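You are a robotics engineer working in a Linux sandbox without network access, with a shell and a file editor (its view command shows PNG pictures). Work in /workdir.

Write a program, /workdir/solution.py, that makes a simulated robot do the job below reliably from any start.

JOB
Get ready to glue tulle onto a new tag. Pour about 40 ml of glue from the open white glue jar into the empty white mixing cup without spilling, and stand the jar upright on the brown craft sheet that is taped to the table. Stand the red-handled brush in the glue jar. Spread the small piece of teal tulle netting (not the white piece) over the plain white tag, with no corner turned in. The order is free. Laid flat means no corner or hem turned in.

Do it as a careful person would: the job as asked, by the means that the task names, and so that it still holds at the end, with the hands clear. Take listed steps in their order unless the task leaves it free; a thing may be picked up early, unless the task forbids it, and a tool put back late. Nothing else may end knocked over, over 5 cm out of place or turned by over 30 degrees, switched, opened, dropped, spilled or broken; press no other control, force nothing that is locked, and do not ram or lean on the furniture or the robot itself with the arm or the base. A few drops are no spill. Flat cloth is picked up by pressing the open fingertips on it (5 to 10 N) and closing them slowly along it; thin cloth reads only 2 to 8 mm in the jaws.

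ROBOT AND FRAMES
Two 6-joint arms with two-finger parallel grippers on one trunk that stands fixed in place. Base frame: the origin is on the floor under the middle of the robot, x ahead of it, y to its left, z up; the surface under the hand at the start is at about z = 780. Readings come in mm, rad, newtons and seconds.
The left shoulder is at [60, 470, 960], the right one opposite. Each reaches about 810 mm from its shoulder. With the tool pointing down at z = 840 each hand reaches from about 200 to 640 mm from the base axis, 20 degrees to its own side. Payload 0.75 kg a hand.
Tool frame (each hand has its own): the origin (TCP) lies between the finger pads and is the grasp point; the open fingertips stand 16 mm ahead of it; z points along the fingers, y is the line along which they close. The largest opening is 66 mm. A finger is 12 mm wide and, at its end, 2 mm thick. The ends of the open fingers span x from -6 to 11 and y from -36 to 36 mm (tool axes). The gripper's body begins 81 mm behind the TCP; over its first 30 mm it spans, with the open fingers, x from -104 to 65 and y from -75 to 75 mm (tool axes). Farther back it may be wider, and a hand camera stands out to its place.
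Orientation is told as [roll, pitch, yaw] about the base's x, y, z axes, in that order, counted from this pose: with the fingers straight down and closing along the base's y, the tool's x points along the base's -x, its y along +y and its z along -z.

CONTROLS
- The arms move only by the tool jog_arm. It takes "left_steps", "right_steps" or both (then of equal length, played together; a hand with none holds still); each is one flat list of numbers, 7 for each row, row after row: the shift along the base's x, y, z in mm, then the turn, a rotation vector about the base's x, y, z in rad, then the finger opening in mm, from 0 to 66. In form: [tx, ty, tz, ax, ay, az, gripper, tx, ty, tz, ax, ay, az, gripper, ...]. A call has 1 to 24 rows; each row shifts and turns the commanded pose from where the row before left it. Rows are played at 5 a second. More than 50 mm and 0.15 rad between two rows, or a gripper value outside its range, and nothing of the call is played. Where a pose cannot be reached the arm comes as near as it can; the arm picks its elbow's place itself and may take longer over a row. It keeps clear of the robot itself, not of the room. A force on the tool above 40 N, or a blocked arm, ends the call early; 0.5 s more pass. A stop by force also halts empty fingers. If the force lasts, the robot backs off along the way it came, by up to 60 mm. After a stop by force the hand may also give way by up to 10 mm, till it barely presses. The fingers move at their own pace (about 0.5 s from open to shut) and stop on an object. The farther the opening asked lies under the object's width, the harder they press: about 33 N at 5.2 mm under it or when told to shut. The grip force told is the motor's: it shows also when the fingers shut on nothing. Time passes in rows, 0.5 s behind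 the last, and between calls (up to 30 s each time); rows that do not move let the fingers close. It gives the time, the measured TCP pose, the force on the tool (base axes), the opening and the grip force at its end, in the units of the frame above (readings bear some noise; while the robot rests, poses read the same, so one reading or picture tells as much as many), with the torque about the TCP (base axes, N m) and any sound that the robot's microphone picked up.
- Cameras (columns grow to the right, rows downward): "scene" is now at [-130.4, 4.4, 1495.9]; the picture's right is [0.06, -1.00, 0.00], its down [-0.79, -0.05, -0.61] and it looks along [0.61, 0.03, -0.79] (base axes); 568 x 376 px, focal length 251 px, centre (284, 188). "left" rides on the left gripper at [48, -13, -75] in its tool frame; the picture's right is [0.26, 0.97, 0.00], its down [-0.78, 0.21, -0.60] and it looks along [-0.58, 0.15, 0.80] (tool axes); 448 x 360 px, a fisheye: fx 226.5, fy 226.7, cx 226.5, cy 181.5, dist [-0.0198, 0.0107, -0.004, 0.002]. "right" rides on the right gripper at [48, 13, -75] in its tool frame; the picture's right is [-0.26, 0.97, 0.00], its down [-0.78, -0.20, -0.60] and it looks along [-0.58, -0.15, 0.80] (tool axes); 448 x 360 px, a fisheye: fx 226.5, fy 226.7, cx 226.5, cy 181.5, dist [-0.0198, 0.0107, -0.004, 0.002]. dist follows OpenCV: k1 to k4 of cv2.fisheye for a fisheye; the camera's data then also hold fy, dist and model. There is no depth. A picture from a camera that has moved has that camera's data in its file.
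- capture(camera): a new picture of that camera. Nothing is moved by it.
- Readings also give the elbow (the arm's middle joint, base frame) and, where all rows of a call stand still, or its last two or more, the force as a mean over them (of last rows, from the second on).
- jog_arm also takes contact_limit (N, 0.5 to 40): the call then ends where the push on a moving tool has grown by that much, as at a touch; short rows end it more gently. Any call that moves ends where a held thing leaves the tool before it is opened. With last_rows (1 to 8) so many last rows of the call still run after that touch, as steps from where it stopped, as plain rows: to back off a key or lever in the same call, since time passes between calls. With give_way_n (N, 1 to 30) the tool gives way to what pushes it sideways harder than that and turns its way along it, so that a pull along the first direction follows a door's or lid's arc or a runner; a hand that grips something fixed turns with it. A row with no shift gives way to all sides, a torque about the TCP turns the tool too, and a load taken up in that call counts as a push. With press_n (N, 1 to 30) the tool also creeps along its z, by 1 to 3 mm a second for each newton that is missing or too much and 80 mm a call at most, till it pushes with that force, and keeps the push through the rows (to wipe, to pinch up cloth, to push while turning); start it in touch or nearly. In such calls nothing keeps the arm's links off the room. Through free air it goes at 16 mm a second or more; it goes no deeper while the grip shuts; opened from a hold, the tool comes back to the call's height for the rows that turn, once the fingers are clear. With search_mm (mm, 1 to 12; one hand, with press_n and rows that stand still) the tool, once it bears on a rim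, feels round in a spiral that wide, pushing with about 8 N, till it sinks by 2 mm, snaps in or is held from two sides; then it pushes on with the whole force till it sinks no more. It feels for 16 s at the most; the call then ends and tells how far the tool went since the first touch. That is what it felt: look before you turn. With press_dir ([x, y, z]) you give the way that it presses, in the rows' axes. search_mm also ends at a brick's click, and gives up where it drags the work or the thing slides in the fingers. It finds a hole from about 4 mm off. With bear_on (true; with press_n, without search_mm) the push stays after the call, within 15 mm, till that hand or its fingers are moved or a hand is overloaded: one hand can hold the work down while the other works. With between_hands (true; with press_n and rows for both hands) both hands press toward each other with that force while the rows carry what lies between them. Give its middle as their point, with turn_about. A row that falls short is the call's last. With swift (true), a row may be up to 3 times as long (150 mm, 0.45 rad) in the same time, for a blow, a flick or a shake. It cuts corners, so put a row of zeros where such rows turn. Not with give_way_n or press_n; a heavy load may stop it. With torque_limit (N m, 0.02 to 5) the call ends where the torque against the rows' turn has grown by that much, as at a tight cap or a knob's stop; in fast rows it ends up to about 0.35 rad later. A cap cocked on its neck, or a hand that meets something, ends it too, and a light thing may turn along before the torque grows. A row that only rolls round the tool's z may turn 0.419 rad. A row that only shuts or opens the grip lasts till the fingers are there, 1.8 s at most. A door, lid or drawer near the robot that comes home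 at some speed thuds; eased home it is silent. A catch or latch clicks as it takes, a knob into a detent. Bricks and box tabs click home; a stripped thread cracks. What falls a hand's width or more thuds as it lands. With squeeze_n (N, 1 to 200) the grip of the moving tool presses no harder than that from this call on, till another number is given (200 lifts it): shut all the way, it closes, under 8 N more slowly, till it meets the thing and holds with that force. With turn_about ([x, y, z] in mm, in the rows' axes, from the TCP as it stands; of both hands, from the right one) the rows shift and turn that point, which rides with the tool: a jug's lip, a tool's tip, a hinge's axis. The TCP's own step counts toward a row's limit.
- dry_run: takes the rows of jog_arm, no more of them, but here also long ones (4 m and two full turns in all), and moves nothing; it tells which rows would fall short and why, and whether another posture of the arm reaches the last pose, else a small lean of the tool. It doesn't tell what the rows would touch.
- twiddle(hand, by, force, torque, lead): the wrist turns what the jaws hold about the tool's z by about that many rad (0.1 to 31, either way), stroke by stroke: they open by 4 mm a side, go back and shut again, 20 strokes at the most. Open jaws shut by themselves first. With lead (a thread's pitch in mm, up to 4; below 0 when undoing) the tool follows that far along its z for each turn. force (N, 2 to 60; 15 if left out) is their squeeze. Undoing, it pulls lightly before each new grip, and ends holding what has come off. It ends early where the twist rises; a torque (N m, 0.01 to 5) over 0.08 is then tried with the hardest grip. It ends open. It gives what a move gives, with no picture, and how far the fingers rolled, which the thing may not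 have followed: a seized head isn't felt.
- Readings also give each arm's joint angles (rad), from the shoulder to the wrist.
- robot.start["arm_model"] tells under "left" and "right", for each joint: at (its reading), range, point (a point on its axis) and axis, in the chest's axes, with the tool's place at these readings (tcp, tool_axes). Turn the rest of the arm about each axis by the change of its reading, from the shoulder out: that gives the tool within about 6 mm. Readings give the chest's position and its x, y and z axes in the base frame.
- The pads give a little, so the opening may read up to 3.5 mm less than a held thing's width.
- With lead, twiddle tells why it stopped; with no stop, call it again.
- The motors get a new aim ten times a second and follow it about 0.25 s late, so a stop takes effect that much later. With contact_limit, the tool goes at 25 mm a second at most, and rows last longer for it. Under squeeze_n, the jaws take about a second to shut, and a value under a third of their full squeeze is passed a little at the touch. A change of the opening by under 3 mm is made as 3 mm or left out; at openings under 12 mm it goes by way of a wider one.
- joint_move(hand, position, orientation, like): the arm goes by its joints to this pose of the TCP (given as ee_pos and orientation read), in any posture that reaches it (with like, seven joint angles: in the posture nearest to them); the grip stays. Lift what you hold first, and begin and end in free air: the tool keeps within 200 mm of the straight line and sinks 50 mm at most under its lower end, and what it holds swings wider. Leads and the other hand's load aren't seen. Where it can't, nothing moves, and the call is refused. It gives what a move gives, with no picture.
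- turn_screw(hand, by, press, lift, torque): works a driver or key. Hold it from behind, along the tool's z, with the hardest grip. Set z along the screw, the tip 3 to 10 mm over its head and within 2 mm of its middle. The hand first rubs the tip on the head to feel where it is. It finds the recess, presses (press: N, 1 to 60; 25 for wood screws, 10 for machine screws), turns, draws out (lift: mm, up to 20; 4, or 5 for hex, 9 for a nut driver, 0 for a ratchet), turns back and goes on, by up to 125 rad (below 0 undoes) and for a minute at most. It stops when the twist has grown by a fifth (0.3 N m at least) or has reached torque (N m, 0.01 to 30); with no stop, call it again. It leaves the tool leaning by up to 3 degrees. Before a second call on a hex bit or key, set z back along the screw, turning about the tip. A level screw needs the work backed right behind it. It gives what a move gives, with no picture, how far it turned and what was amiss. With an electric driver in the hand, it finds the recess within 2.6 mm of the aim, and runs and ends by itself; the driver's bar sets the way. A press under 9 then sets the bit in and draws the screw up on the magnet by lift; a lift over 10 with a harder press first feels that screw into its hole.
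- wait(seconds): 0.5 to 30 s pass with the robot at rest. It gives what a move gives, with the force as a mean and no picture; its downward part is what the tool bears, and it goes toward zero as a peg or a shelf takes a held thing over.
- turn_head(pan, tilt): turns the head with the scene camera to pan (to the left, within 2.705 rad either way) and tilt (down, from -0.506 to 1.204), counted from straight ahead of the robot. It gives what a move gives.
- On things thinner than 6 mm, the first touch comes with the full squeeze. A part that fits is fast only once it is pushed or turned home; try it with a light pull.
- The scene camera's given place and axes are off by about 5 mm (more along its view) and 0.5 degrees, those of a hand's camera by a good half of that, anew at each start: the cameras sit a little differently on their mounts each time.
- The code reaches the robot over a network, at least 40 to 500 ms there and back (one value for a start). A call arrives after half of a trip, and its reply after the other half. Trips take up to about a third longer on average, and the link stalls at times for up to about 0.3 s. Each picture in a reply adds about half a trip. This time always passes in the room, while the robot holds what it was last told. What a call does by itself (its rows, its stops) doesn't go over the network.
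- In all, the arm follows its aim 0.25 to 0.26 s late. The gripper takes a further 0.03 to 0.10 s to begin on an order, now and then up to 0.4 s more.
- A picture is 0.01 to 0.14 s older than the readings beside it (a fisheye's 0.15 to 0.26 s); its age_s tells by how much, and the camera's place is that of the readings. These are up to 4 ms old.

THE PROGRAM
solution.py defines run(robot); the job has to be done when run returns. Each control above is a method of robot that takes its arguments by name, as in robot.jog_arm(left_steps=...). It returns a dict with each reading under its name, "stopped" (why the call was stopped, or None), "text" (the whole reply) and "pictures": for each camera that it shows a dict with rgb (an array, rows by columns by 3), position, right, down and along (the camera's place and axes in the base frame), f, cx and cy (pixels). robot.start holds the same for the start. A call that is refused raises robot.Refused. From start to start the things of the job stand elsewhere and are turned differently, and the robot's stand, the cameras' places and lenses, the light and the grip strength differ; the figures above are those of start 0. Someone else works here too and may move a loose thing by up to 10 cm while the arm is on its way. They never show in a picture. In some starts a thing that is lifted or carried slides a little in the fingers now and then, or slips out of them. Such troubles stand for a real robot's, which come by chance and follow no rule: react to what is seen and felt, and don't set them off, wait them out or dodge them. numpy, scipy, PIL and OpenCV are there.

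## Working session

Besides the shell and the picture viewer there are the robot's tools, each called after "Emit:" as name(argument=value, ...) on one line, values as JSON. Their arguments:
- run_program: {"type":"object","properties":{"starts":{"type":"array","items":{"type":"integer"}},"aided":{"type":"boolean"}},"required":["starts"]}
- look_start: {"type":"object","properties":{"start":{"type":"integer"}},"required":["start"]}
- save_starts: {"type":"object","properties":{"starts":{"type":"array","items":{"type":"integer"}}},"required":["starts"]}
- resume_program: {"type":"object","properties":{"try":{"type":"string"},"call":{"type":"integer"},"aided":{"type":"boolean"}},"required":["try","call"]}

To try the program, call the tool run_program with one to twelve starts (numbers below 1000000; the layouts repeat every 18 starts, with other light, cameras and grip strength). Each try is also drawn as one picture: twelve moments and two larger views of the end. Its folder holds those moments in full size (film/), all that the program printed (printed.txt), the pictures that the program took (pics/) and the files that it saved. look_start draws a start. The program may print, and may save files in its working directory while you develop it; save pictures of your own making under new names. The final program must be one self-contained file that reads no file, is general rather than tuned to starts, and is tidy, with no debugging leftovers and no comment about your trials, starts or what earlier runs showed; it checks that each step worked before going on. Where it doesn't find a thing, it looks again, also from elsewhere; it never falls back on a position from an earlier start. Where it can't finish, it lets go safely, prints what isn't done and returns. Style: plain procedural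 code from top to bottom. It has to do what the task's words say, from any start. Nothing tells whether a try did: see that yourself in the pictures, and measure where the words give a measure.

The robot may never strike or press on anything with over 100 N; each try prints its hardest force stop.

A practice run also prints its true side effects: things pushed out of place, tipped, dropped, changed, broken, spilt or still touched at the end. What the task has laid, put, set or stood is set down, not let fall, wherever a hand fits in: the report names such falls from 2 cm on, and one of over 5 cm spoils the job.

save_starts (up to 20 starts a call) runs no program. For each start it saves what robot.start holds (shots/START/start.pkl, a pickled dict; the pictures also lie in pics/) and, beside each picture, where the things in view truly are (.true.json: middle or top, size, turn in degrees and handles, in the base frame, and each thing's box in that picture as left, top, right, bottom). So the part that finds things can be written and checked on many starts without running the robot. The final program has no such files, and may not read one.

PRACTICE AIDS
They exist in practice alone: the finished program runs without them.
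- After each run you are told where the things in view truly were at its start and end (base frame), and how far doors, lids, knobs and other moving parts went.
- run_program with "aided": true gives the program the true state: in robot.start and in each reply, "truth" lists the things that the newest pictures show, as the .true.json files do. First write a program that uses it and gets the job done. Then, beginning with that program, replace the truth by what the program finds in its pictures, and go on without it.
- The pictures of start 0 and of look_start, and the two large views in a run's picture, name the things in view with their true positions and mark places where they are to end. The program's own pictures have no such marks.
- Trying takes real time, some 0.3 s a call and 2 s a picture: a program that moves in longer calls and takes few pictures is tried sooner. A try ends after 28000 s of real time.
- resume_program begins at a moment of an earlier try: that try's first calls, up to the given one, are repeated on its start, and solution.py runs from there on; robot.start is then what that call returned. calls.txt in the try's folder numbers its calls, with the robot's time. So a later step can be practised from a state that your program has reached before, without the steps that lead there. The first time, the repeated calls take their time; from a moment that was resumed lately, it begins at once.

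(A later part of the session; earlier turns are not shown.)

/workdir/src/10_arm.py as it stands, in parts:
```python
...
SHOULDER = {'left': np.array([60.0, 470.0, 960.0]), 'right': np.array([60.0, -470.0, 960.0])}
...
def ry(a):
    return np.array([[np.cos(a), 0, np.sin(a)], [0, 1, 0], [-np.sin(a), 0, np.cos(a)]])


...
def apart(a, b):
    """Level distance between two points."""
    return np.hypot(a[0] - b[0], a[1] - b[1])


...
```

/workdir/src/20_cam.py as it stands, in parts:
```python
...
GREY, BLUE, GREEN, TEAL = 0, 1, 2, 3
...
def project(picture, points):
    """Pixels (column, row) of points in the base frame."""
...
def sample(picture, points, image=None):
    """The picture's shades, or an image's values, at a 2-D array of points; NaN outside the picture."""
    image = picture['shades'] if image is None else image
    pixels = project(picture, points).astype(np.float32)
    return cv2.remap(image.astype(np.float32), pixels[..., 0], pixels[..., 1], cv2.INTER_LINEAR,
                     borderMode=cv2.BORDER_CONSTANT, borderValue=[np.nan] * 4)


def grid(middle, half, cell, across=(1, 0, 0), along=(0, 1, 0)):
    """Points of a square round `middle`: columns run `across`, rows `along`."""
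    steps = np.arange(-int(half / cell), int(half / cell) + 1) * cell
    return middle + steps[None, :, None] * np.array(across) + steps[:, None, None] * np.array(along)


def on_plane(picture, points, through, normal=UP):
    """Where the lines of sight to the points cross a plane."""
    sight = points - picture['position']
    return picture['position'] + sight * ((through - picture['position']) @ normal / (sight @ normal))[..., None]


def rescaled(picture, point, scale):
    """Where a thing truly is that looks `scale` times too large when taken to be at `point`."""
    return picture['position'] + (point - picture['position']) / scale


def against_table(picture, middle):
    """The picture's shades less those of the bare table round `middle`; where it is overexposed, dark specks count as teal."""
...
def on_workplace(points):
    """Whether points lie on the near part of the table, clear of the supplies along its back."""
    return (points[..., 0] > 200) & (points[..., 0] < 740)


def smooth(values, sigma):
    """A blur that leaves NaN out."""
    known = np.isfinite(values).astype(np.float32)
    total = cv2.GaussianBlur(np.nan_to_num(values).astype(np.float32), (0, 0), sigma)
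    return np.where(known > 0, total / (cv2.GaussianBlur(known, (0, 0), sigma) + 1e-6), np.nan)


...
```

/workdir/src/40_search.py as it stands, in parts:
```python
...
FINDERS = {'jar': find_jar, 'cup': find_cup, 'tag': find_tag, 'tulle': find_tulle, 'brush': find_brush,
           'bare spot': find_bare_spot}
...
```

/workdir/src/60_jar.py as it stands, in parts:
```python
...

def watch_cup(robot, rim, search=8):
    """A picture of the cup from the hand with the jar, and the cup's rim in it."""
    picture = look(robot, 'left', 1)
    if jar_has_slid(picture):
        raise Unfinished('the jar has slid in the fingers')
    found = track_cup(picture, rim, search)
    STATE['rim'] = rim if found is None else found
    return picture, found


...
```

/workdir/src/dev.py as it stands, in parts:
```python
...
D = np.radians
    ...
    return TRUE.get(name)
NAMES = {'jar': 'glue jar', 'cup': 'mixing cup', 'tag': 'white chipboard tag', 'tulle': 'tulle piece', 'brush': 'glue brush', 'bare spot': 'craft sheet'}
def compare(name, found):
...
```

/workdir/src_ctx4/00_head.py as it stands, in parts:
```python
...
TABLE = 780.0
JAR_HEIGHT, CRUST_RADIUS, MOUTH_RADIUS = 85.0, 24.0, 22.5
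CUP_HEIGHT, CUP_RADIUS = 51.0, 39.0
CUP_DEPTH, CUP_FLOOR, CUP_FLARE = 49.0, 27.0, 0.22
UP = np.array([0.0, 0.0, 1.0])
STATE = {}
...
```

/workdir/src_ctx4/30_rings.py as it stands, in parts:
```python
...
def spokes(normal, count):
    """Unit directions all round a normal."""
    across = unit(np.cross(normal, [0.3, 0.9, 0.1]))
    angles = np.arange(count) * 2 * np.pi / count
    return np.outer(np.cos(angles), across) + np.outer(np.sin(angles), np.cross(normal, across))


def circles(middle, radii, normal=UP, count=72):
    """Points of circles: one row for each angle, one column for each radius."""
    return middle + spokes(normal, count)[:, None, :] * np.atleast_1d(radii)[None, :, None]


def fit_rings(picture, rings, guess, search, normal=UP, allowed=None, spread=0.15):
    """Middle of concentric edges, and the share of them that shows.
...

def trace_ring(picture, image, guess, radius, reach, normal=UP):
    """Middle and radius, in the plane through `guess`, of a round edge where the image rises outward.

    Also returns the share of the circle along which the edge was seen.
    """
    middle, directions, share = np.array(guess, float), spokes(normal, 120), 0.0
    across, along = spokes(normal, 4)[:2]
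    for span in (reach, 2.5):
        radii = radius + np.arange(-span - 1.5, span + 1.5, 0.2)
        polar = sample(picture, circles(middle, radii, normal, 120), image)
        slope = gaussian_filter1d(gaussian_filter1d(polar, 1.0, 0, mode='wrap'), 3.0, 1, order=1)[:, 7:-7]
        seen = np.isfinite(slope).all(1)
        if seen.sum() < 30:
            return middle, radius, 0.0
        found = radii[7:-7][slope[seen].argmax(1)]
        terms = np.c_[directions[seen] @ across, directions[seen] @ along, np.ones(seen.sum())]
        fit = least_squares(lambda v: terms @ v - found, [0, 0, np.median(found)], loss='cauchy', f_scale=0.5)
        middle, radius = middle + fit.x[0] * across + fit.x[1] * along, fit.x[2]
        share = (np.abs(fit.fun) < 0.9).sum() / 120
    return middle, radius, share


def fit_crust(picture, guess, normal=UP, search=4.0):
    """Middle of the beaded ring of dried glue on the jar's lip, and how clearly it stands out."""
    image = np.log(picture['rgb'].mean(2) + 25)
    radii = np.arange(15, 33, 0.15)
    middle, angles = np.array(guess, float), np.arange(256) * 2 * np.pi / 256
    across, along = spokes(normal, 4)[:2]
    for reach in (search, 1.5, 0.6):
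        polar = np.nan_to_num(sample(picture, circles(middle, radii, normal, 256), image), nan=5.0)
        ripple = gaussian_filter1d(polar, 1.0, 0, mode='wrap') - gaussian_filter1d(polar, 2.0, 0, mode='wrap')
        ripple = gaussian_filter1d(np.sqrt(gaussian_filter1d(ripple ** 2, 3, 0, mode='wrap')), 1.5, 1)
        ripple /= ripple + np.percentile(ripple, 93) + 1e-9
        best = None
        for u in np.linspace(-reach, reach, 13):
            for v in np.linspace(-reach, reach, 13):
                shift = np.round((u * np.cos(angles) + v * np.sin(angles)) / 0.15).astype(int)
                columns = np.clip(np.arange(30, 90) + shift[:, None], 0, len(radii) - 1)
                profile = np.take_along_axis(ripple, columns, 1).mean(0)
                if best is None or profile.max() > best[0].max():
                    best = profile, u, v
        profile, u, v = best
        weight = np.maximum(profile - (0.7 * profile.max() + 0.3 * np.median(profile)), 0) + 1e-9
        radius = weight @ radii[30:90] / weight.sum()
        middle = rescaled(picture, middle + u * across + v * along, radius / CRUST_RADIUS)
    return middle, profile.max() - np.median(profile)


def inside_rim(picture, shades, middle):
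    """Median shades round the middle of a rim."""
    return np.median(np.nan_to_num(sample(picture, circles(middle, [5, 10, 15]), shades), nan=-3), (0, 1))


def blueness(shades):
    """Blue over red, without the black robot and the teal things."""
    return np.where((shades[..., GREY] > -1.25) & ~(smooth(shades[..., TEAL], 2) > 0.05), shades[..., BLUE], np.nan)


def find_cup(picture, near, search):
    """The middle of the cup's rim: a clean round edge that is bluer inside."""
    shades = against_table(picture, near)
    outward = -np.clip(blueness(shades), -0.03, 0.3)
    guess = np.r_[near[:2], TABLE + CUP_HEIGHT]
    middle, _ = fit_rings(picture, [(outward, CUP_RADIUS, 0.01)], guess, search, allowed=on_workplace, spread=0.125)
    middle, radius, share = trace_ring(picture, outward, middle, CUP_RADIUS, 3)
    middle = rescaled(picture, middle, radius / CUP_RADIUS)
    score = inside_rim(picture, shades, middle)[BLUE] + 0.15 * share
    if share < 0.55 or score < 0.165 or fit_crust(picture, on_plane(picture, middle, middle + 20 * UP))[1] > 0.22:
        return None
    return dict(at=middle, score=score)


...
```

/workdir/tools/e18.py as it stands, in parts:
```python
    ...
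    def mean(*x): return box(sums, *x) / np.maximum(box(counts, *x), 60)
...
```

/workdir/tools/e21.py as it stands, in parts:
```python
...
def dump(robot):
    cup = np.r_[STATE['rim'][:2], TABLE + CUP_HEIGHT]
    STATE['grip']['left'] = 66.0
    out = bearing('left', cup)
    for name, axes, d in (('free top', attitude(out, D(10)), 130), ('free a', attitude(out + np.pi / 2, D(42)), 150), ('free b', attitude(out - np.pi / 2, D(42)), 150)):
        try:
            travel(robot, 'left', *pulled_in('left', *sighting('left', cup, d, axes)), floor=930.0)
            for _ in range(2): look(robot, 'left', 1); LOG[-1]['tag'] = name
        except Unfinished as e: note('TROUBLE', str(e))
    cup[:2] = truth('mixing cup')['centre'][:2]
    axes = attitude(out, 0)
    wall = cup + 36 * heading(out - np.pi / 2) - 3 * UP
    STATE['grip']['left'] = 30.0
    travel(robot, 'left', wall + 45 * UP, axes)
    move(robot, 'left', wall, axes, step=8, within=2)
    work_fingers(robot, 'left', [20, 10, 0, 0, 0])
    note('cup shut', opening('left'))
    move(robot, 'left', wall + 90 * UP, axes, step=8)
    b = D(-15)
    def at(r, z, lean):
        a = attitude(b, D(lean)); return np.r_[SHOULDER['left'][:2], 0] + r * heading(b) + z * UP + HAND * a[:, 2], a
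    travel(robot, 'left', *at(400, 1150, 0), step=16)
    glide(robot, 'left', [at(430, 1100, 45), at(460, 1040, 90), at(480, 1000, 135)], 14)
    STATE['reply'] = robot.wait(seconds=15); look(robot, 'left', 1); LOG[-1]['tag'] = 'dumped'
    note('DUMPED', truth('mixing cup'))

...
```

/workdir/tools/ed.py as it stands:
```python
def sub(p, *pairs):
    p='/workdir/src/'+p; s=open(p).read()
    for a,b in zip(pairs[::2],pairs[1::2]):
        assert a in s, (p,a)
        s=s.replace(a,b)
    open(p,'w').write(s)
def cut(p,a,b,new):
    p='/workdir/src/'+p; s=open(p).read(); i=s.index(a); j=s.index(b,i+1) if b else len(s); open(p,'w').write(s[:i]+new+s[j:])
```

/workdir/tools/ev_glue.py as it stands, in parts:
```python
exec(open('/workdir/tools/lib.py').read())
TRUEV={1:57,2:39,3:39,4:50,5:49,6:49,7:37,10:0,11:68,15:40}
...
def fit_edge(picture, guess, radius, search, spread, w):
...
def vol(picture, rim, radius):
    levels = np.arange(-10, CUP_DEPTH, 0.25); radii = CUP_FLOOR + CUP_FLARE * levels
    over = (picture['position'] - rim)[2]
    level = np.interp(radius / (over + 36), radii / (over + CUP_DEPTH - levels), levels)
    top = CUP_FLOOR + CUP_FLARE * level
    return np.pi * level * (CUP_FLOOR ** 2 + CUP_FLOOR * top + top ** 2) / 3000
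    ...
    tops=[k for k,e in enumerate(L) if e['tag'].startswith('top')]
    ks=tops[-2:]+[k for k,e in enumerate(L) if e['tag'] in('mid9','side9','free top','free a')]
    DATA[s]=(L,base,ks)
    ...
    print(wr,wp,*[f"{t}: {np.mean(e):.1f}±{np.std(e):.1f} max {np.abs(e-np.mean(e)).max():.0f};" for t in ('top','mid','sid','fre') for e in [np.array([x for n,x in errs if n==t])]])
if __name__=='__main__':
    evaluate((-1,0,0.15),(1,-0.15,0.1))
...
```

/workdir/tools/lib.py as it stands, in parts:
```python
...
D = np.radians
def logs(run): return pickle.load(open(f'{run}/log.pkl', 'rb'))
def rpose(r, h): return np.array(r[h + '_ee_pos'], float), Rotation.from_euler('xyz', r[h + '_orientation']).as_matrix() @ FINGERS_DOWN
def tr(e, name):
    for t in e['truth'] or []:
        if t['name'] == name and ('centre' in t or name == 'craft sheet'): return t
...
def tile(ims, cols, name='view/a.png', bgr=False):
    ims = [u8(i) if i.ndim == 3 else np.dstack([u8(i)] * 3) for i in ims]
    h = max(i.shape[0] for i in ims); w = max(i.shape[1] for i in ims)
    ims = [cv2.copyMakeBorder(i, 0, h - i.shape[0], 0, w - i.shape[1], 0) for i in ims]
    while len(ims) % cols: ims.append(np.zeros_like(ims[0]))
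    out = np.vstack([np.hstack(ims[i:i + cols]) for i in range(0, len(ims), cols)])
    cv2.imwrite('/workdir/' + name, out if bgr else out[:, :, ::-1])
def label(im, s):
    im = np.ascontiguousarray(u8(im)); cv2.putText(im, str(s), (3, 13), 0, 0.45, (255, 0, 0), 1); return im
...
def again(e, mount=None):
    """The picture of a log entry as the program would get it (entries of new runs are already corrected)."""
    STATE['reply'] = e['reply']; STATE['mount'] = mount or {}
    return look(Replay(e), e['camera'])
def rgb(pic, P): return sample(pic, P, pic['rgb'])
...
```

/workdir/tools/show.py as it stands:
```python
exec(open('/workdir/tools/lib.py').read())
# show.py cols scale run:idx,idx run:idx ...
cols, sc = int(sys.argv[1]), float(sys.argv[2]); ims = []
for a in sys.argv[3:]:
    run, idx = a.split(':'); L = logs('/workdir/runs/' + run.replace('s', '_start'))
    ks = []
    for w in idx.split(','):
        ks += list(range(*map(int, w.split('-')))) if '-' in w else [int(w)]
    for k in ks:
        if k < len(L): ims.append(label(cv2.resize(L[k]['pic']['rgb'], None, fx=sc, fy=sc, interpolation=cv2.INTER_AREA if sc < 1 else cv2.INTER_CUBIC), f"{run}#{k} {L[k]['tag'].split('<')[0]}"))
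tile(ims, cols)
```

View /workdir/view/a.png

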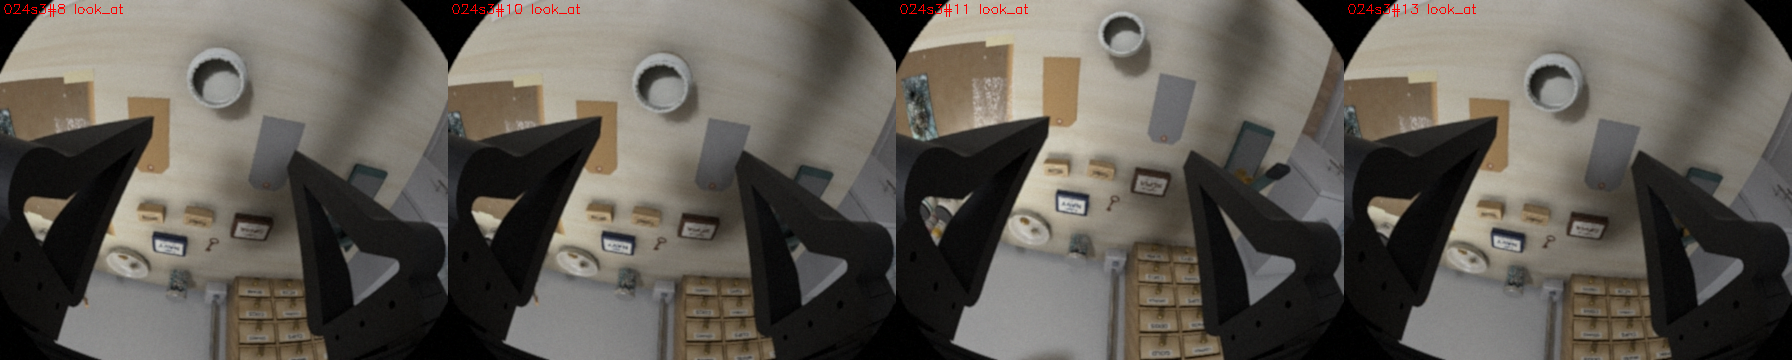

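```bash
cd /workdir; cat > tools/ev_round.py <<'E'
exec(open('/workdir/tools/lib.py').read())
import multiprocessing as mp
def dataset():
    out=[]
    for f in sorted(glob.glob('/workdir/runs/02[0-9]_start*')+glob.glob('/workdir/runs/03[0-9]_start*')):
        if not os.path.exists(f+'/log.pkl'): continue
        if f.split('/')[-1][:3] in ('021',): continue
        filled=False
        for k,e in enumerate(logs(f)):
            if 'pour' in e['tag'].split('<')[0] or 'watch_cup' in e['tag']: filled=True
            if e['camera']=='left' and e['truth'] and ('survey' in e['tag'] or 'locate<pour' in e['tag'] or 'locate<grasp' in e['tag'] or e['tag']=='free top'):
                out.append((f.split('/')[-1],k,e,filled))
    return out
def visible(pic,p):
    uv=project(pic,circles(p,[30],UP,12)[:,0]); 
    if np.linalg.norm(p-pic['position'])>400 or (uv<5).any() or (uv>[443,355]).any(): return False
    g=pic['shades'][uv[:,1].astype(int),uv[:,0].astype(int),GREY]
    return (g>np.percentile(pic['shades'][...,GREY],80)-1.3).mean()>0.9
def feats(item):
    name,k,e,filled=item; pic=again(e); rows=[]
    for kind,nm,h in (('jar','glue jar',865.),('cup','mixing cup',831.)):
        t=tr(e,nm)
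        if not t or t['centre'][2]>826: continue
        p=np.r_[t['centre'][:2],h]
        if not visible(pic,p): continue
        shades=against_table(pic,p); outward=-np.clip(blueness(shades),-0.03,0.3)
        g=on_plane(pic,p,np.array([0,0,831.]))
        m,_=fit_rings(pic,[(outward,CUP_RADIUS,0.01)],g,25,spread=0.125); m,r,share=trace_ring(pic,outward,m,CUP_RADIUS,3); m=rescaled(pic,m,r/CUP_RADIUS)
        wall=np.nanmedian(sample(pic,circles(m,[30,32,34,36]),shades),(0,1)); ins=inside_rim(pic,shades,m)
        grey=shades[...,GREY]; g=on_plane(pic,p,np.array([0,0,865.]))
        rings=[(grey,MOUTH_RADIUS,0.03),(-np.clip(blueness(shades),-0.1,0.15),31.0,0.01)]
        j,sc=fit_rings(pic,rings,g,25,spread=0.1); j,sh=fit_rings(pic,rings[:1],j,5,spread=0.075)
        lip=np.nanmedian(sample(pic,circles(j,[24.5,25.5,26.5]),shades),(0,1)); inn=np.nanpercentile(sample(pic,circles(j,[17,19]),shades)[...,GREY],25)
        rows.append(dict(kind=kind+('F' if filled and kind=='cup' else ''),id=f'{name}#{k}',d=np.linalg.norm(p-pic['position']),cz=m[2]-831,cshare=share,wallB=wall[BLUE],wallG=wall[GREEN],insB=ins[BLUE],jz=j[2]-865,jsc=sc,jsh=sh,lipB=lip[BLUE],lipG=lip[GREEN],step=lip[GREY]-inn,lip=lip[GREY],wall=wall[GREY]))
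    return rows
if __name__=='__main__':
    with mp.Pool(2) as P: R=sum(P.map(feats,dataset()),[])
    pickle.dump(R,open('/tmp/round.pkl','wb'))
    for near in (1,0):
      for kind in ('jar','cup','cupF'):
        S=[r for r in R if r['kind']==kind and (r['d']<260)==near]
        if not S: continue
        print('near' if near else 'far',kind,len(S))
        print('   ',*[f"{f} {np.nanpercentile([r[f] for r in S],[2,15,50,85,98]).round(2 if f not in('cz','jz') else 0).tolist()}".replace(', ',' ') for f in list(S[0])[3:]])
E
time python3 tools/ev_round.py 2>&1 | grep -v Warn
```

```text
near jar 50
    cz [-43.0 -34.0 -27.0 -19.0 7.0] cshare [0.0 0.48 0.59 0.77 0.98] wallB [-0.01 0.01 0.06 0.09 0.1] wallG [-0.01 0.0 0.02 0.04 0.04] insB [-0.02 0.0 0.04 0.08 0.09] jz [0.0 11.0 11.0 17.0 17.0] jsc [0.37 0.43 0.5 0.54 0.59] jsh [0.54 0.63 0.7 0.73 0.78] lipB [-0.01 0.01 0.06 0.08 0.09] lipG [-0.0 -0.0 0.02 0.03 0.04] step [0.49 0.82 0.93 1.16 1.22] lip [-0.3 -0.09 -0.03 0.01 0.02] wall [-0.44 -0.1 -0.05 -0.01 -0.0]
near cup 20
    cz [-36.0 -25.0 5.0 7.0 10.0] cshare [0.54 0.67 0.89 1.0 1.0] wallB [0.01 0.04 0.09 0.12 0.13] wallG [-0.01 0.01 0.03 0.03 0.04] insB [-0.07 0.03 0.1 0.13 0.15] jz [-21.0 -4.0 9.0 27.0 31.0] jsc [0.21 0.34 0.48 0.58 0.6] jsh [0.3 0.37 0.53 0.57 0.58] lipB [-0.0 0.03 0.09 0.12 0.13] lipG [-0.01 0.0 0.02 0.03 0.04] step [0.17 0.22 0.33 0.48 0.8] lip [-0.14 -0.12 -0.09 -0.05 -0.03] wall [-0.28 -0.18 -0.12 -0.08 -0.06]
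near cupF 20
    cz [-0.0 2.0 2.0 4.0 5.0] cshare [0.61 0.75 0.96 1.0 1.0] wallB [-0.03 0.05 0.09 0.1 0.12] wallG [-0.03 -0.01 0.02 0.03 0.04] insB [0.01 0.04 0.07 0.08 0.09] jz [-3.0 -3.0 0.0 3.0 11.0] jsc [0.26 0.34 0.38 0.41 0.41] jsh [0.4 0.42 0.46 0.51 0.52] lipB [-0.03 0.06 0.09 0.1 0.12] lipG [-0.03 -0.01 0.02 0.03 0.04] step [-0.04 -0.01 0.19 0.27 0.29] lip [-0.25 -0.24 -0.17 -0.1 -0.08] wall [-0.26 -0.26 -0.2 -0.14 -0.1]
far jar 73
    cz [-64.0 -47.0 -33.0 -16.0 26.0] cshare [0.32 0.43 0.57 0.67 0.78] wallB [-0.06 0.01 0.04 0.07 0.09] wallG [-0.02 0.0 0.02 0.03 0.04] insB [-0.14 -0.01 0.04 0.07 0.09] jz [-21.0 0.0 11.0 17.0 23.0] jsc [0.29 0.36 0.44 0.48 0.52] jsh [0.47 0.55 0.61 0.75 0.79] lipB [-0.06 0.0 0.04 0.07 0.08] lipG [-0.03 0.0 0.02 0.03 0.03] step [0.44 0.55 0.69 0.93 1.16] lip [-0.42 -0.26 -0.12 -0.02 0.03] wall [-0.54 -0.32 -0.15 -0.05 0.0]
far cup 81
    cz [-48.0 -12.0 5.0 11.0 16.0] cshare [0.53 0.65 0.92 1.0 1.0] wallB [-0.03 0.04 0.1 0.12 0.13] wallG [-0.04 0.01 0.03 0.03 0.04] insB [-0.04 0.04 0.1 0.13 0.15] jz [-2.0 11.0 33.0 38.0 39.0] jsc [0.3 0.36 0.43 0.49 0.53] jsh [0.33 0.38 0.47 0.54 0.57] lipB [-0.03 0.04 0.09 0.11 0.12] lipG [-0.04 0.01 0.03 0.03 0.04] step [0.17 0.21 0.28 0.38 0.49] lip [-0.43 -0.21 -0.1 -0.06 -0.02] wall [-0.52 -0.32 -0.11 -0.06 -0.05]
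real	0m22.033s
user	0m41.456s
sys	0m0.398s
```

```bash
cd /workdir; python3 - <<'E'
exec(open('tools/ed.py').read())
cut('30_rings.py','def trace_ring','def fit_crust','''def fit_edge(picture, guess, radius, search, spread, blue, sharp):
    """Middle, radius and clearness of a round edge in the level plane through `guess`.

    The outward rise of blue and any sharp step in grey count as an edge, with these weights.
    """
    middle, directions = np.array(guess, float), spokes(UP, 120)
    for reach, span in ((search, spread), (search / 4, spread / 2), (0.4, 1)):
        margin, count = int((1.5 * reach + 3) / 0.2), int(span / 0.2)
        radii = radius + 0.2 * np.arange(-count - margin, count + margin + 1)
        polar = gaussian_filter1d(sample(picture, circles(middle, radii, UP, 120)), 1.0, 0, mode='wrap')
        slope, wide = (gaussian_filter1d(polar, sigma, 1, order=1) / 0.2 for sigma in (3.0, 10.0))
        edge = np.nan_to_num(np.tanh((blue * slope[..., BLUE] + sharp * np.nan_to_num(abs(slope - wide)[..., GREY])) / 0.04))
        shifts = grid(np.zeros(3), reach * 1.01, reach / 6).reshape(-1, 3)
        columns = np.round(shifts @ directions.T / 0.2).astype(int)[..., None] + margin + np.arange(2 * count + 1)
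        scores = edge[np.arange(120)[:, None], columns].mean(1)
        best = scores.max(1).argmax()
        weights = np.maximum(scores[best] - scores[best].max() + 0.01, 0)
        middle, radius = middle + shifts[best], weights @ radii[margin:-margin] / weights.sum()
    return middle, radius, scores.max()


def fit_rim(picture, guess, search):
    """The middle of the cup's rim near a guess, and how clearly it shows."""
    middle, radius, clear = fit_edge(picture, guess, CUP_RADIUS, search, 3.5, -1.0, 0.3)
    return rescaled(picture, middle, radius / CUP_RADIUS), clear


''')
s=open('tools/ev_round.py').read()
s=s.replace("m,_=fit_rings(pic,[(outward,CUP_RADIUS,0.01)],g,25,spread=0.125); m,r,share=trace_ring(pic,outward,m,CUP_RADIUS,3); m=rescaled(pic,m,r/CUP_RADIUS)","m,_=fit_rings(pic,[(outward,CUP_RADIUS,0.01)],g,25,spread=0.075); m,share=fit_rim(pic,on_plane(pic,m,g),8)")
s+='''
    for r in R:
        if (r['kind']=='jar' and (r['step']<0.56 or r['cz']>-12)) or (r['kind']!='jar' and (r['step']>0.45 or r['cz']<-10 or r['cshare']<0.42)): print(r['kind'],r['id'],*[f"{k} {r[k]:.2f}" for k in ('d','cz','cshare','jsh','step','insB')])
'''
open('tools/ev_round.py','w').write(s)
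E
time python3 tools/ev_round.py 2>&1 | grep -v Warn | cut -c1-130
```

```text
near jar 50
    cz [-34.0 -28.0 -25.0 -11.0 2.0] cshare [0.33 0.47 0.58 0.67 0.7] wallB [-0.02 0.01 0.06 0.08 0.1] wallG [-0.01 0.0 0.02 0.04 
near cup 20
    cz [-25.0 -17.0 5.0 7.0 17.0] cshare [0.19 0.36 0.6 0.78 0.83] wallB [0.0 0.04 0.09 0.12 0.13] wallG [-0.01 0.0 0.03 0.03 0.04
near cupF 20
    cz [-1.0 1.0 3.0 4.0 5.0] cshare [0.45 0.77 0.83 0.86 0.9] wallB [-0.03 0.06 0.09 0.1 0.12] wallG [-0.03 -0.01 0.02 0.03 0.04]
far jar 73
    cz [-44.0 -38.0 -30.0 -1.0 25.0] cshare [0.14 0.3 0.42 0.51 0.56] wallB [-0.05 0.0 0.04 0.07 0.09] wallG [-0.02 0.0 0.02 0.03 
far cup 81
    cz [-21.0 -5.0 7.0 13.0 18.0] cshare [0.3 0.49 0.59 0.72 0.81] wallB [-0.02 0.04 0.1 0.12 0.13] wallG [-0.04 0.01 0.03 0.03 0.
cup 020_start0#1 d 287.61 cz -4.54 cshare 0.34 jsh 0.44 step 0.30 insB 0.05
jar 020_start0#5 d 367.93 cz -0.63 cshare 0.25 jsh 0.58 step 0.55 insB -0.05
cup 020_start0#72 d 225.74 cz -20.89 cshare 0.20 jsh 0.27 step 0.15 insB 0.03
cup 020_start0#73 d 285.74 cz -3.54 cshare 0.23 jsh 0.31 step 0.22 insB 0.05
cup 020_start0#74 d 310.33 cz -25.66 cshare 0.30 jsh 0.33 step 0.24 insB 0.05
cup 020_start0#75 d 332.22 cz -27.88 cshare 0.43 jsh 0.40 step 0.22 insB 0.04
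cup 020_start0#79 d 199.10 cz -12.03 cshare 0.49 jsh 0.41 step 0.22 insB 0.03
cup 020_start0#90 d 204.76 cz -24.99 cshare 0.42 jsh 0.39 step 0.22 insB 0.04
cup 020_start0#91 d 264.77 cz -17.58 cshare 0.46 jsh 0.45 step 0.28 insB 0.05
cup 020_start0#92 d 289.01 cz 16.38 cshare 0.30 jsh 0.35 step 0.23 insB 0.04
cup 020_start0#94 d 248.37 cz 21.08 cshare 0.19 jsh 0.35 step 0.78 insB -0.05
jar 020_start0#102 d 253.77 cz 19.65 cshare 0.28 jsh 0.58 step 0.79 insB -0.04
cup 020_start0#113 d 208.25 cz -25.36 cshare 0.39 jsh 0.40 step 0.23 insB 0.04
cup 020_start0#114 d 263.75 cz -10.01 cshare 0.51 jsh 0.46 step 0.27 insB 0.04
cup 020_start0#115 d 290.54 cz 10.55 cshare 0.33 jsh 0.38 step 0.23 insB 0.04
cup 020_start0#116 d 193.13 cz -16.15 cshare 0.38 jsh 0.38 step 0.21 insB 0.04
cup 020_start0#118 d 248.06 cz -12.31 cshare 0.19 jsh 0.35 step 0.82 insB -0.07
jar 020_start1#1 d 291.02 cz -1.45 cshare 0.40 jsh 0.78 step 0.85 insB -0.03
cup 020_start1#1 d 302.97 cz 4.75 cshare 0.40 jsh 0.43 step 0.28 insB 0.05
jar 020_start1#4 d 398.39 cz -34.26 cshare 0.32 jsh 0.63 step 0.55 insB 0.09
jar 020_start3#2 d 250.09 cz -10.75 cshare 0.47 jsh 0.73 step 0.94 insB 0.08
jar 020_start3#4 d 390.88 cz -29.35 cshare 0.34 jsh 0.60 step 0.47 insB 0.09
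cup 020_start3#43 d 241.65 cz -0.25 cshare 0.42 jsh 0.53 step 0.50 insB 0.15
jar 022_start0#2 d 259.30 cz -26.37 cshare 0.42 jsh 0.55 step 0.51 insB -0.00
jar 022_start1#0 d 292.06 cz -3.39 cshare 0.41 jsh 0.75 step 0.73 insB 0.02
jar 022_start1#1 d 248.01 cz -11.63 cshare 0.49 jsh 0.74 step 0.83 insB 0.00
jar 022_start1#3 d 394.68 cz -23.79 cshare 0.32 jsh 0.65 step 0.51 insB 0.09
cup 022_start12#0 d 279.60 cz 8.07 cshare 0.75 jsh 0.54 step 0.45 insB 0.11
jar 022_start15#1 d 316.28 cz 31.63 cshare 0.32 jsh 0.51 step 1.05 insB -0.04
jar 022_start17#2 d 257.51 cz -7.72 cshare 0.52 jsh 0.70 step 0.49 insB 0.04
jar 022_start17#3 d 324.26 cz -33.33 cshare 0.32 jsh 0.47 step 0.54 insB 0.04
jar 022_start6#1 d 312.16 cz -11.55 cshare 0.37 jsh 0.57 step 1.04 insB -0.04
jar 022_start9#0 d 315.06 cz 32.71 cshare 0.40 jsh 0.58 step 0.62 insB 0.07
jar 023_start10#1 d 273.66 cz 16.54 cshare 0.16 jsh 0.55 step 0.77 insB -0.13
jar 023_start11#0 d 278.04 cz -38.37 cshare 0.46 jsh 0.64 step 0.55 insB 0.03
cup 023_start11#0 d 280.96 cz -2.13 cshare 0.88 jsh 0.58 step 0.54 insB 0.11
jar 023_start16#1 d 276.82 cz -7.36 cshare 0.52 jsh 0.66 step 0.81 insB 0.04
jar 023_start16#2 d 250.49 cz -5.40 cshare 0.56 jsh 0.73 step 0.87 insB 0.05
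jar 023_start17#2 d 257.39 cz -6.91 cshare 0.52 jsh 0.69 step 0.48 insB 0.04
jar 023_start17#3 d 324.16 cz -36.41 cshare 0.30 jsh 0.46 step 0.55 insB 0.04
cup 023_start2#3 d 338.70 cz -11.36 cshare 0.47 jsh 0.54 step 0.41 insB 0.08
jar 023_start6#1 d 312.93 cz 7.85 cshare 0.28 jsh 0.59 step 1.08 insB -0.17
jar 023_start9#0 d 314.89 cz -1.99 cshare 0.37 jsh 0.57 step 0.69 insB 0.07
jar 023_start9#2 d 321.66 cz -7.87 cshare 0.38 jsh 0.56 step 0.60 insB 0.07
jar 024_start1#1 d 291.81 cz -0.76 cshare 0.40 jsh 0.77 step 0.77 insB 0.00
jar 024_start1#4 d 397.76 cz -28.22 cshare 0.33 jsh 0.64 step 0.50 insB 0.09
jar 024_start1#40 d 358.76 cz -6.07 cshare 0.11 jsh 0.53 step 0.49 insB 0.05
jar 024_start1#41 d 358.82 cz -10.99 cshare 0.13 jsh 0.52 step 0.49 insB 0.04
jar 024_start10#2 d 272.36 cz 13.88 cshare 0.18 jsh 0.56 step 0.77 insB -0.15
jar 024_start11#1 d 278.03 cz -39.46 cshare 0.47 jsh 0.62 step 0.53 insB 0.03
cup 024_start11#1 d 281.93 cz -1.70 cshare 0.87 jsh 0.58 step 0.69 insB 0.11
cup 024_start11#7 d 228.70 cz 5.47 cshare 0.84 jsh 0.58 step 0.47 insB 0.12
cup 024_start2#4 d 336.18 cz -14.18 cshare 0.47 jsh 0.55 step 0.45 insB 0.08
jar 024_start2#35 d 188.16 cz -0.28 cshare 0.47 jsh 0.78 step 0.89 insB -0.01
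jar 024_start2#36 d 188.10 cz 1.36 cshare 0.45 jsh 0.76 step 0.87 insB -0.01
jar 024_start3#2 d 250.19 cz -10.53 cshare 0.48 jsh 0.73 step 0.86 insB 0.08
jar 024_start3#4 d 391.47 cz -36.41 cshare 0.35 jsh 0.59 step 0.45 insB 0.10
jar 024_start5#36 d 377.80 cz 1.83 cshare 0.24 jsh 0.61 step 0.42 insB 0.07
jar 024_start5#37 d 377.85 cz 1.20 cshare 0.24 jsh 0.62 step 0.43 insB 0.06
jar 024_start7#37 d 338.97 cz 12.67 cshare 0.33 jsh 0.69 step 0.69 insB 0.04
jar 024_start7#38 d 338.97 cz 12.45 cshare 0.33 jsh 0.68 step 0.64 insB 0.04
real	0m24.354s
user	0m44.325s
sys	0m0.446s
```

```bash
cd /workdir; python3 - <<'E'
exec(open('tools/ed.py').read())
cut('30_rings.py','def inside_rim','def blueness','')
cut('30_rings.py','def find_cup',None,'''def round_things(picture, near, search, other):
    """Up to two round things that aren't known to be the `other` one, each measured both as the cup and as the jar."""
    shades = against_table(picture, near)
    rim_plane, mouth_plane = (np.r_[near[:2], TABLE + height] for height in (CUP_HEIGHT, JAR_HEIGHT))
    grey = np.where(smooth(shades[..., TEAL], 4) > 0.05, np.nan, shades[..., GREY])
    mouth_rings = [(grey, MOUTH_RADIUS, 0.03), (-np.clip(blueness(shades), -0.1, 0.15), 31.0, 0.01)]
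    rim_rings = [(-np.clip(blueness(shades), -0.03, 0.3), CUP_RADIUS, 0.01)]
    rings, guess = (rim_rings, rim_plane) if other == 'jar' else (mouth_rings, mouth_plane)
    taken = [STATE['seen'][other]['at']] if other in STATE['seen'] else []

    def allowed(points):
        return on_workplace(points) & np.all([np.linalg.norm(points - on_plane(picture, at, guess), axis=2) > 45 for at in taken], 0)

    for _ in range(2):
        middle, outline = fit_rings(picture, rings, guess, search, allowed=allowed, spread=0.1)
        taken.append(middle)
        rim, clear = fit_rim(picture, on_plane(picture, middle, rim_plane), 9)
        mouth, share = fit_rings(picture, mouth_rings[:1], on_plane(picture, middle, mouth_plane), 5 + 10 * (other == 'jar'), spread=0.1)
        inner, lip = np.nan_to_num(sample(picture, circles(mouth, [18, 25.5]), shades[..., GREY])).T
        if outline > 0.25:
            yield dict(rim=rim, clear=clear, mouth=mouth, share=share, dark=np.median(lip) - np.percentile(inner, 25))


def find_cup(picture, near, search):
    """The middle of the cup's rim: a clean round edge that is bluer inside, with no dark mouth within it."""
    for thing in round_things(picture, near, search, 'jar'):
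        score = thing['clear'] - 0.5 * max(thing['dark'], 0.2) - 0.01 * max(0, abs(thing['rim'][2] - TABLE - CUP_HEIGHT - 4) - 14)
        if score > 0.22:
            return dict(at=thing['rim'], score=score)
    return None


def find_jar(picture, near, search):
    """The middle of the jar's mouth: a pale ring that is much darker inside."""
    for thing in round_things(picture, near, search, 'cup'):
        score = thing['share'] + 0.5 * (min(thing['dark'], 1.0) - thing['clear'])
        if thing['share'] > 0.45 and score > 0.58:
            return dict(at=thing['mouth'], score=score)
    return None


def measure_glue(picture, rim, floor):
    """Millilitres in the cup, from the size of the pool, whose edge lies on the cup's flaring wall."""
    plane = floor + (rim - floor) * 15 / CUP_DEPTH
    _, radius, _ = fit_edge(picture, plane, 29.5, 1.5, 5.0, 1.0, 0.6)
    levels = np.arange(0, CUP_DEPTH, 0.25)
    radii, height = CUP_FLOOR + CUP_FLARE * levels, (picture['position'] - floor)[2]
    volumes = np.pi * levels * (CUP_FLOOR ** 2 + CUP_FLOOR * radii + radii ** 2) / 3000
    return np.interp(radius / (height - 15), radii / (height - levels), volumes)


''')
E
cat > tools/ev_round2.py <<'E'
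__name__='x'
exec(open('/workdir/tools/ev_round.py').read())
__name__='__main__'
def one(item):
    name,k,e,filled=item; pic=again(e); out=[]; STATE['seen']={}
    if name=='020_start0' and k>60: return out
    near=on_plane(pic,pic['position']+rpose(e['reply'],'left')[1]@ry(-D(12))[:,2],np.array([0,0,780.]))
    survey='survey' in e['tag']
    for kind,nm,h in (('jar','glue jar',865.),('cup','mixing cup',831.)):
        t=tr(e,nm); p=t and np.r_[t['centre'][:2],h]
        vis=bool(t) and visible(pic,p) and apart(p,near)<(200 if survey else 130)
        f=FINDERS[kind](pic,near,230 if survey else 150)
        ok=f and t and apart(on_plane(pic,f['at'],p),p)<22
        out.append((kind,f'{name}#{k}',survey,vis,'ok' if ok else 'wrong' if f else 'none',f and f['score'],ok and apart(f['at'],p), f and f['at']))
    return out
with mp.Pool(2) as P: R=sum(P.map(one,dataset()),[])
for kind in ('jar','cup'):
    for sv in (True,False):
        S=[r for r in R if r[0]==kind and r[2]==sv]; ok=[r for r in S if r[4]=='ok']
        print(kind,'survey' if sv else 'close','visible',sum(r[3] for r in S),'ok',len(ok),'score',np.percentile([r[5] for r in ok],[0,10,50,90]).round(2).tolist(),'err',np.percentile([r[6] for r in ok],[50,90,100]))
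        print('   missed',[r[1] for r in S if r[3] and r[4]=='none']); print('   wrong',[(r[1],round(float(r[5]),2),r[7].astype(int).tolist()) for r in S if r[4]=='wrong'])
runs={r[1].split('#')[0] for r in R}
for kind in ('jar','cup'):
    o=[]
    for run in sorted(runs):
        S=[r for r in R if r[0]==kind and r[2] and r[1].startswith(run+'#') and r[5]]
        b=max(S,key=lambda r:r[5]) if S else None
        if not b or b[4]!='ok': o.append(run)
    print(kind,'survey best wrong in',o,'of',len(runs))
E
time python3 tools/ev_round2.py 2>&1 | grep -v Warn | cut -c1-700
```

```text
jar survey visible 61 ok 71 score [0.59, 0.72, 0.85, 0.99] err [11.4 25.4 32.4]
   missed ['024_start10#4']
   wrong [('022_start1#4', 0.92, [519, 9, 842]), ('022_start13#3', 0.59, [391, 227, 876]), ('022_start13#4', 0.64, [522, 20, 842]), ('022_start17#1', 0.79, [499, 231, 859]), ('022_start5#4', 0.82, [527, 15, 843]), ('023_start17#1', 0.75, [498, 231, 859]), ('024_start5#5', 0.89, [526, 15, 842])]
jar close visible 30 ok 29 score [0.73, 0.76, 0.85, 0.94] err [ 6.2 10.2 11.5]
   missed ['020_start3#43', '020_start4#69']
   wrong [('020_start1#85', 0.63, [283, 424, 845])]
cup survey visible 50 ok 62 score [0.24, 0.29, 0.48, 0.59] err [ 8.3 16.6 18.4]
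   missed ['020_start0#1', '020_start1#1', '022_start6#0', '023_start6#3', '024_start2#4', '024_start6#4']
   wrong [('022_start1#4', 0.22, [581, -126, 821]), ('022_start13#0', 0.29, [417, 221, 837]), ('022_start13#4', 0.26, [566, -153, 821]), ('022_start17#0', 0.4, [326, 215, 823]), ('022_start17#2', 0.28, [518, 220, 823]), ('022_start4#4', 0.24, [601, -152, 839]), ('023_start16#0', 0.44, [343, 251, 825]), ('023_start17#0', 0.41, [326, 215, 823]), ('023_start17#2', 0.3, [518, 218, 823]), ('023_start22#4', 0.22, [596, -152, 846]), ('024_start1#5', 0.22, [580, -125, 822]), ('024_start10#5', 0.24, [574, -128, 833]), ('024_start11#5', 0.25, [554, -214, 846]), ('024_start15#5', 0.22, [569, -130, 845]), ('024_start3#5', 0.23, [564, -223, 841])]
cup close visible 36 ok 34 score [0.29, 0.38, 0.63, 0.76] err [ 4.7  9.  13.2]
   missed ['020_start3#43', '024_start10#44', '024_start6#43']
   wrong [('024_start1#6', 0.35, [674, 108, 846]), ('024_start11#6', 0.23, [689, 0, 836]), ('024_start6#6', 0.38, [605, -83, 834]), ('024_start6#7', 0.48, [675, 60, 836]), ('024_start6#9', 0.28, [733, -20, 821])]
jar survey best wrong in ['022_start17', '023_start17'] of 33
cup survey best wrong in [] of 33
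real	1m41.495s
user	3m7.166s
sys	0m0.621s
```

```bash
cd /workdir; python3 - <<'E'
exec(open('tools/ed.py').read())
sub('30_rings.py',"""        return on_workplace(points) & np.all([np.linalg.norm(points - on_plane(picture, at, guess), axis=2) > 45 for at in taken], 0)
""","""        free = [np.linalg.norm(points - on_plane(picture, at, guess), axis=2) > 45 for at in taken]
        return on_workplace(points) & (np.linalg.norm(points - SHOULDER['left'], axis=2) < 710) & np.all(free, 0)
""","if outline > 0.25:","if outline > 0.28:",
"if thing['share'] > 0.45 and score > 0.58:","if thing['share'] > 0.45 and score > 0.58 and thing['mouth'][2] > TABLE + JAR_HEIGHT - 15:",
"if score > 0.22:","if score > 0.25:")
s=open('tools/ev_round2.py').read().replace("t=tr(e,nm); p=","t=tr(e,nm) or ((survey or kind=='cup') and ROWS[int(name.split('start')[1])%18][nm]); p=").replace("def one(item)","ROWS=pickle.load(open('/workdir/tools/layouts.pkl','rb'))\ndef one(item)")
open('tools/ev_round2.py','w').write(s)
E
time python3 tools/ev_round2.py 2>&1 | grep -v Warn | cut -c1-700; python3 tools/show.py 4 1 020s3:43 020s4:69 024s6:43 022s17:1
```

```text
jar survey visible 61 ok 68 score [0.62, 0.73, 0.86, 0.99] err [10.9 17.8 31.3]
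   missed ['022_start17#3', '023_start17#3', '023_start6#3', '024_start10#4']
   wrong [('022_start13#3', 0.59, [391, 227, 876]), ('022_start17#1', 0.79, [499, 231, 859]), ('023_start17#1', 0.75, [498, 231, 859])]
jar close visible 30 ok 28 score [0.73, 0.75, 0.85, 0.95] err [ 6.4 10.2 11.5]
   missed ['020_start1#85', '020_start3#43', '020_start4#69']
   wrong []
cup survey visible 50 ok 58 score [0.26, 0.3, 0.49, 0.59] err [ 7.7 16.2 18.4]
   missed ['020_start0#1', '020_start1#1', '022_start0#0', '022_start13#0', '022_start6#0', '023_start6#0', '023_start6#3', '024_start2#4', '024_start6#4']
   wrong [('022_start17#0', 0.4, [326, 215, 823]), ('022_start17#2', 0.28, [518, 220, 823]), ('023_start16#0', 0.44, [343, 251, 825]), ('023_start17#0', 0.41, [326, 215, 823]), ('023_start17#2', 0.3, [518, 218, 823])]
cup close visible 36 ok 34 score [0.29, 0.38, 0.63, 0.76] err [ 4.7  9.  13.2]
   missed ['020_start3#43', '024_start10#44', '024_start6#43']
   wrong []
jar survey best wrong in ['022_start17', '023_start17'] of 33
cup survey best wrong in ['023_start6'] of 33
real	1m48.221s
user	3m16.497s
sys	0m0.778s
```

View /workdir/view/a.png

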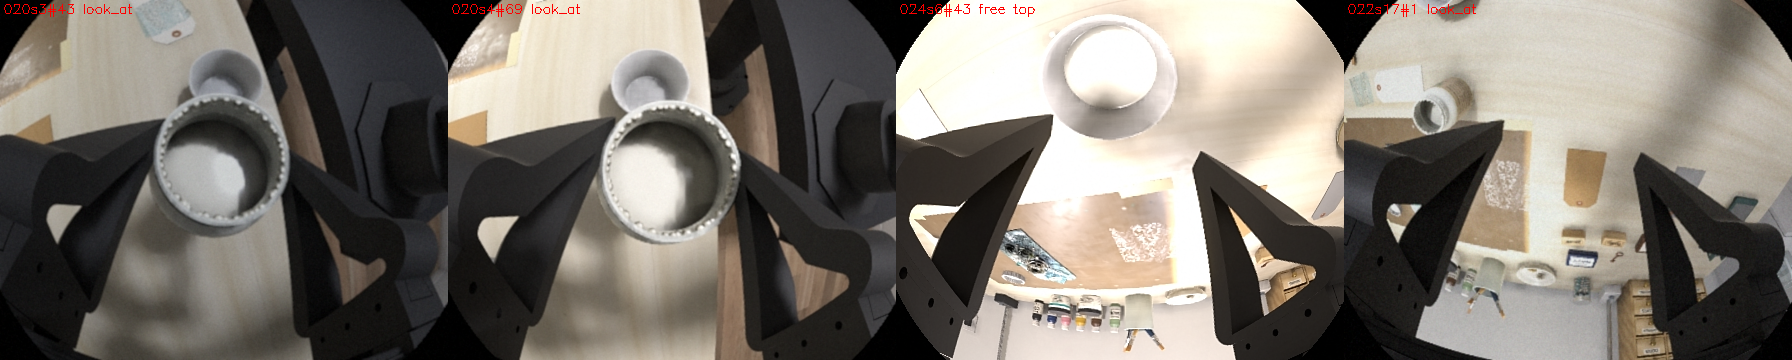

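```bash
cd /workdir; cat > /tmp/v.py <<'E'
exec(open('/workdir/tools/lib.py').read())
ROWS=pickle.load(open('/workdir/tools/layouts.pkl','rb')); ims=[]
for run,k in (('023_start6',0),('023_start6',3),('022_start6',0),('024_start6',4),('022_start0',0),('020_start1',1),('024_start2',4),('022_start13',0),('024_start6',43)):
    e=logs('runs/'+run)[k]; pic=again(e); p=np.r_[ROWS[int(run.split('start')[1])]['mixing cup']['centre'][:2],831.]
    P=grid(p,60,0.6); sh=against_table(pic,p)
    ims+=[label(rgb(pic,P),run+f'#{k}'), np.dstack([100+600*sample(pic,P,sh)[...,BLUE]]*3)*np.where(rgb(pic,P).max(2,keepdims=True)>250,[1,0.7,0.7],1)]
    print(run,k,[{n:np.round(v,2) for n,v in t.items() if n!='mouth'} for t in round_things(pic,p,60,'jar')][:1])
tile(ims,9)
E
python3 /tmp/v.py | sed 's/np.float[0-9]*//g; s/array//g'
```

```text
023_start6 0 [{'rim': ([346.4, 299.4, 845.5]), 'clear': (0.59), 'share': (0.48), 'dark': (0.41)}]
023_start6 3 []
022_start6 0 []
024_start6 4 []
022_start0 0 [{'rim': ([373.4, 344. , 832.1]), 'clear': (0.43), 'share': (0.49), 'dark': (0.39)}]
020_start1 1 [{'rim': ([304.6, 286.7, 835.3]), 'clear': (0.4), 'share': (0.45), 'dark': (0.42)}]
024_start2 4 [{'rim': ([485.1, 176.4, 816.5]), 'clear': (0.47), 'share': (0.54), 'dark': (0.46)}]
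022_start13 0 [{'rim': ([273.4, 284.4, 855.3]), 'clear': (0.49), 'share': (0.46), 'dark': (0.39)}]
024_start6 43 []
```

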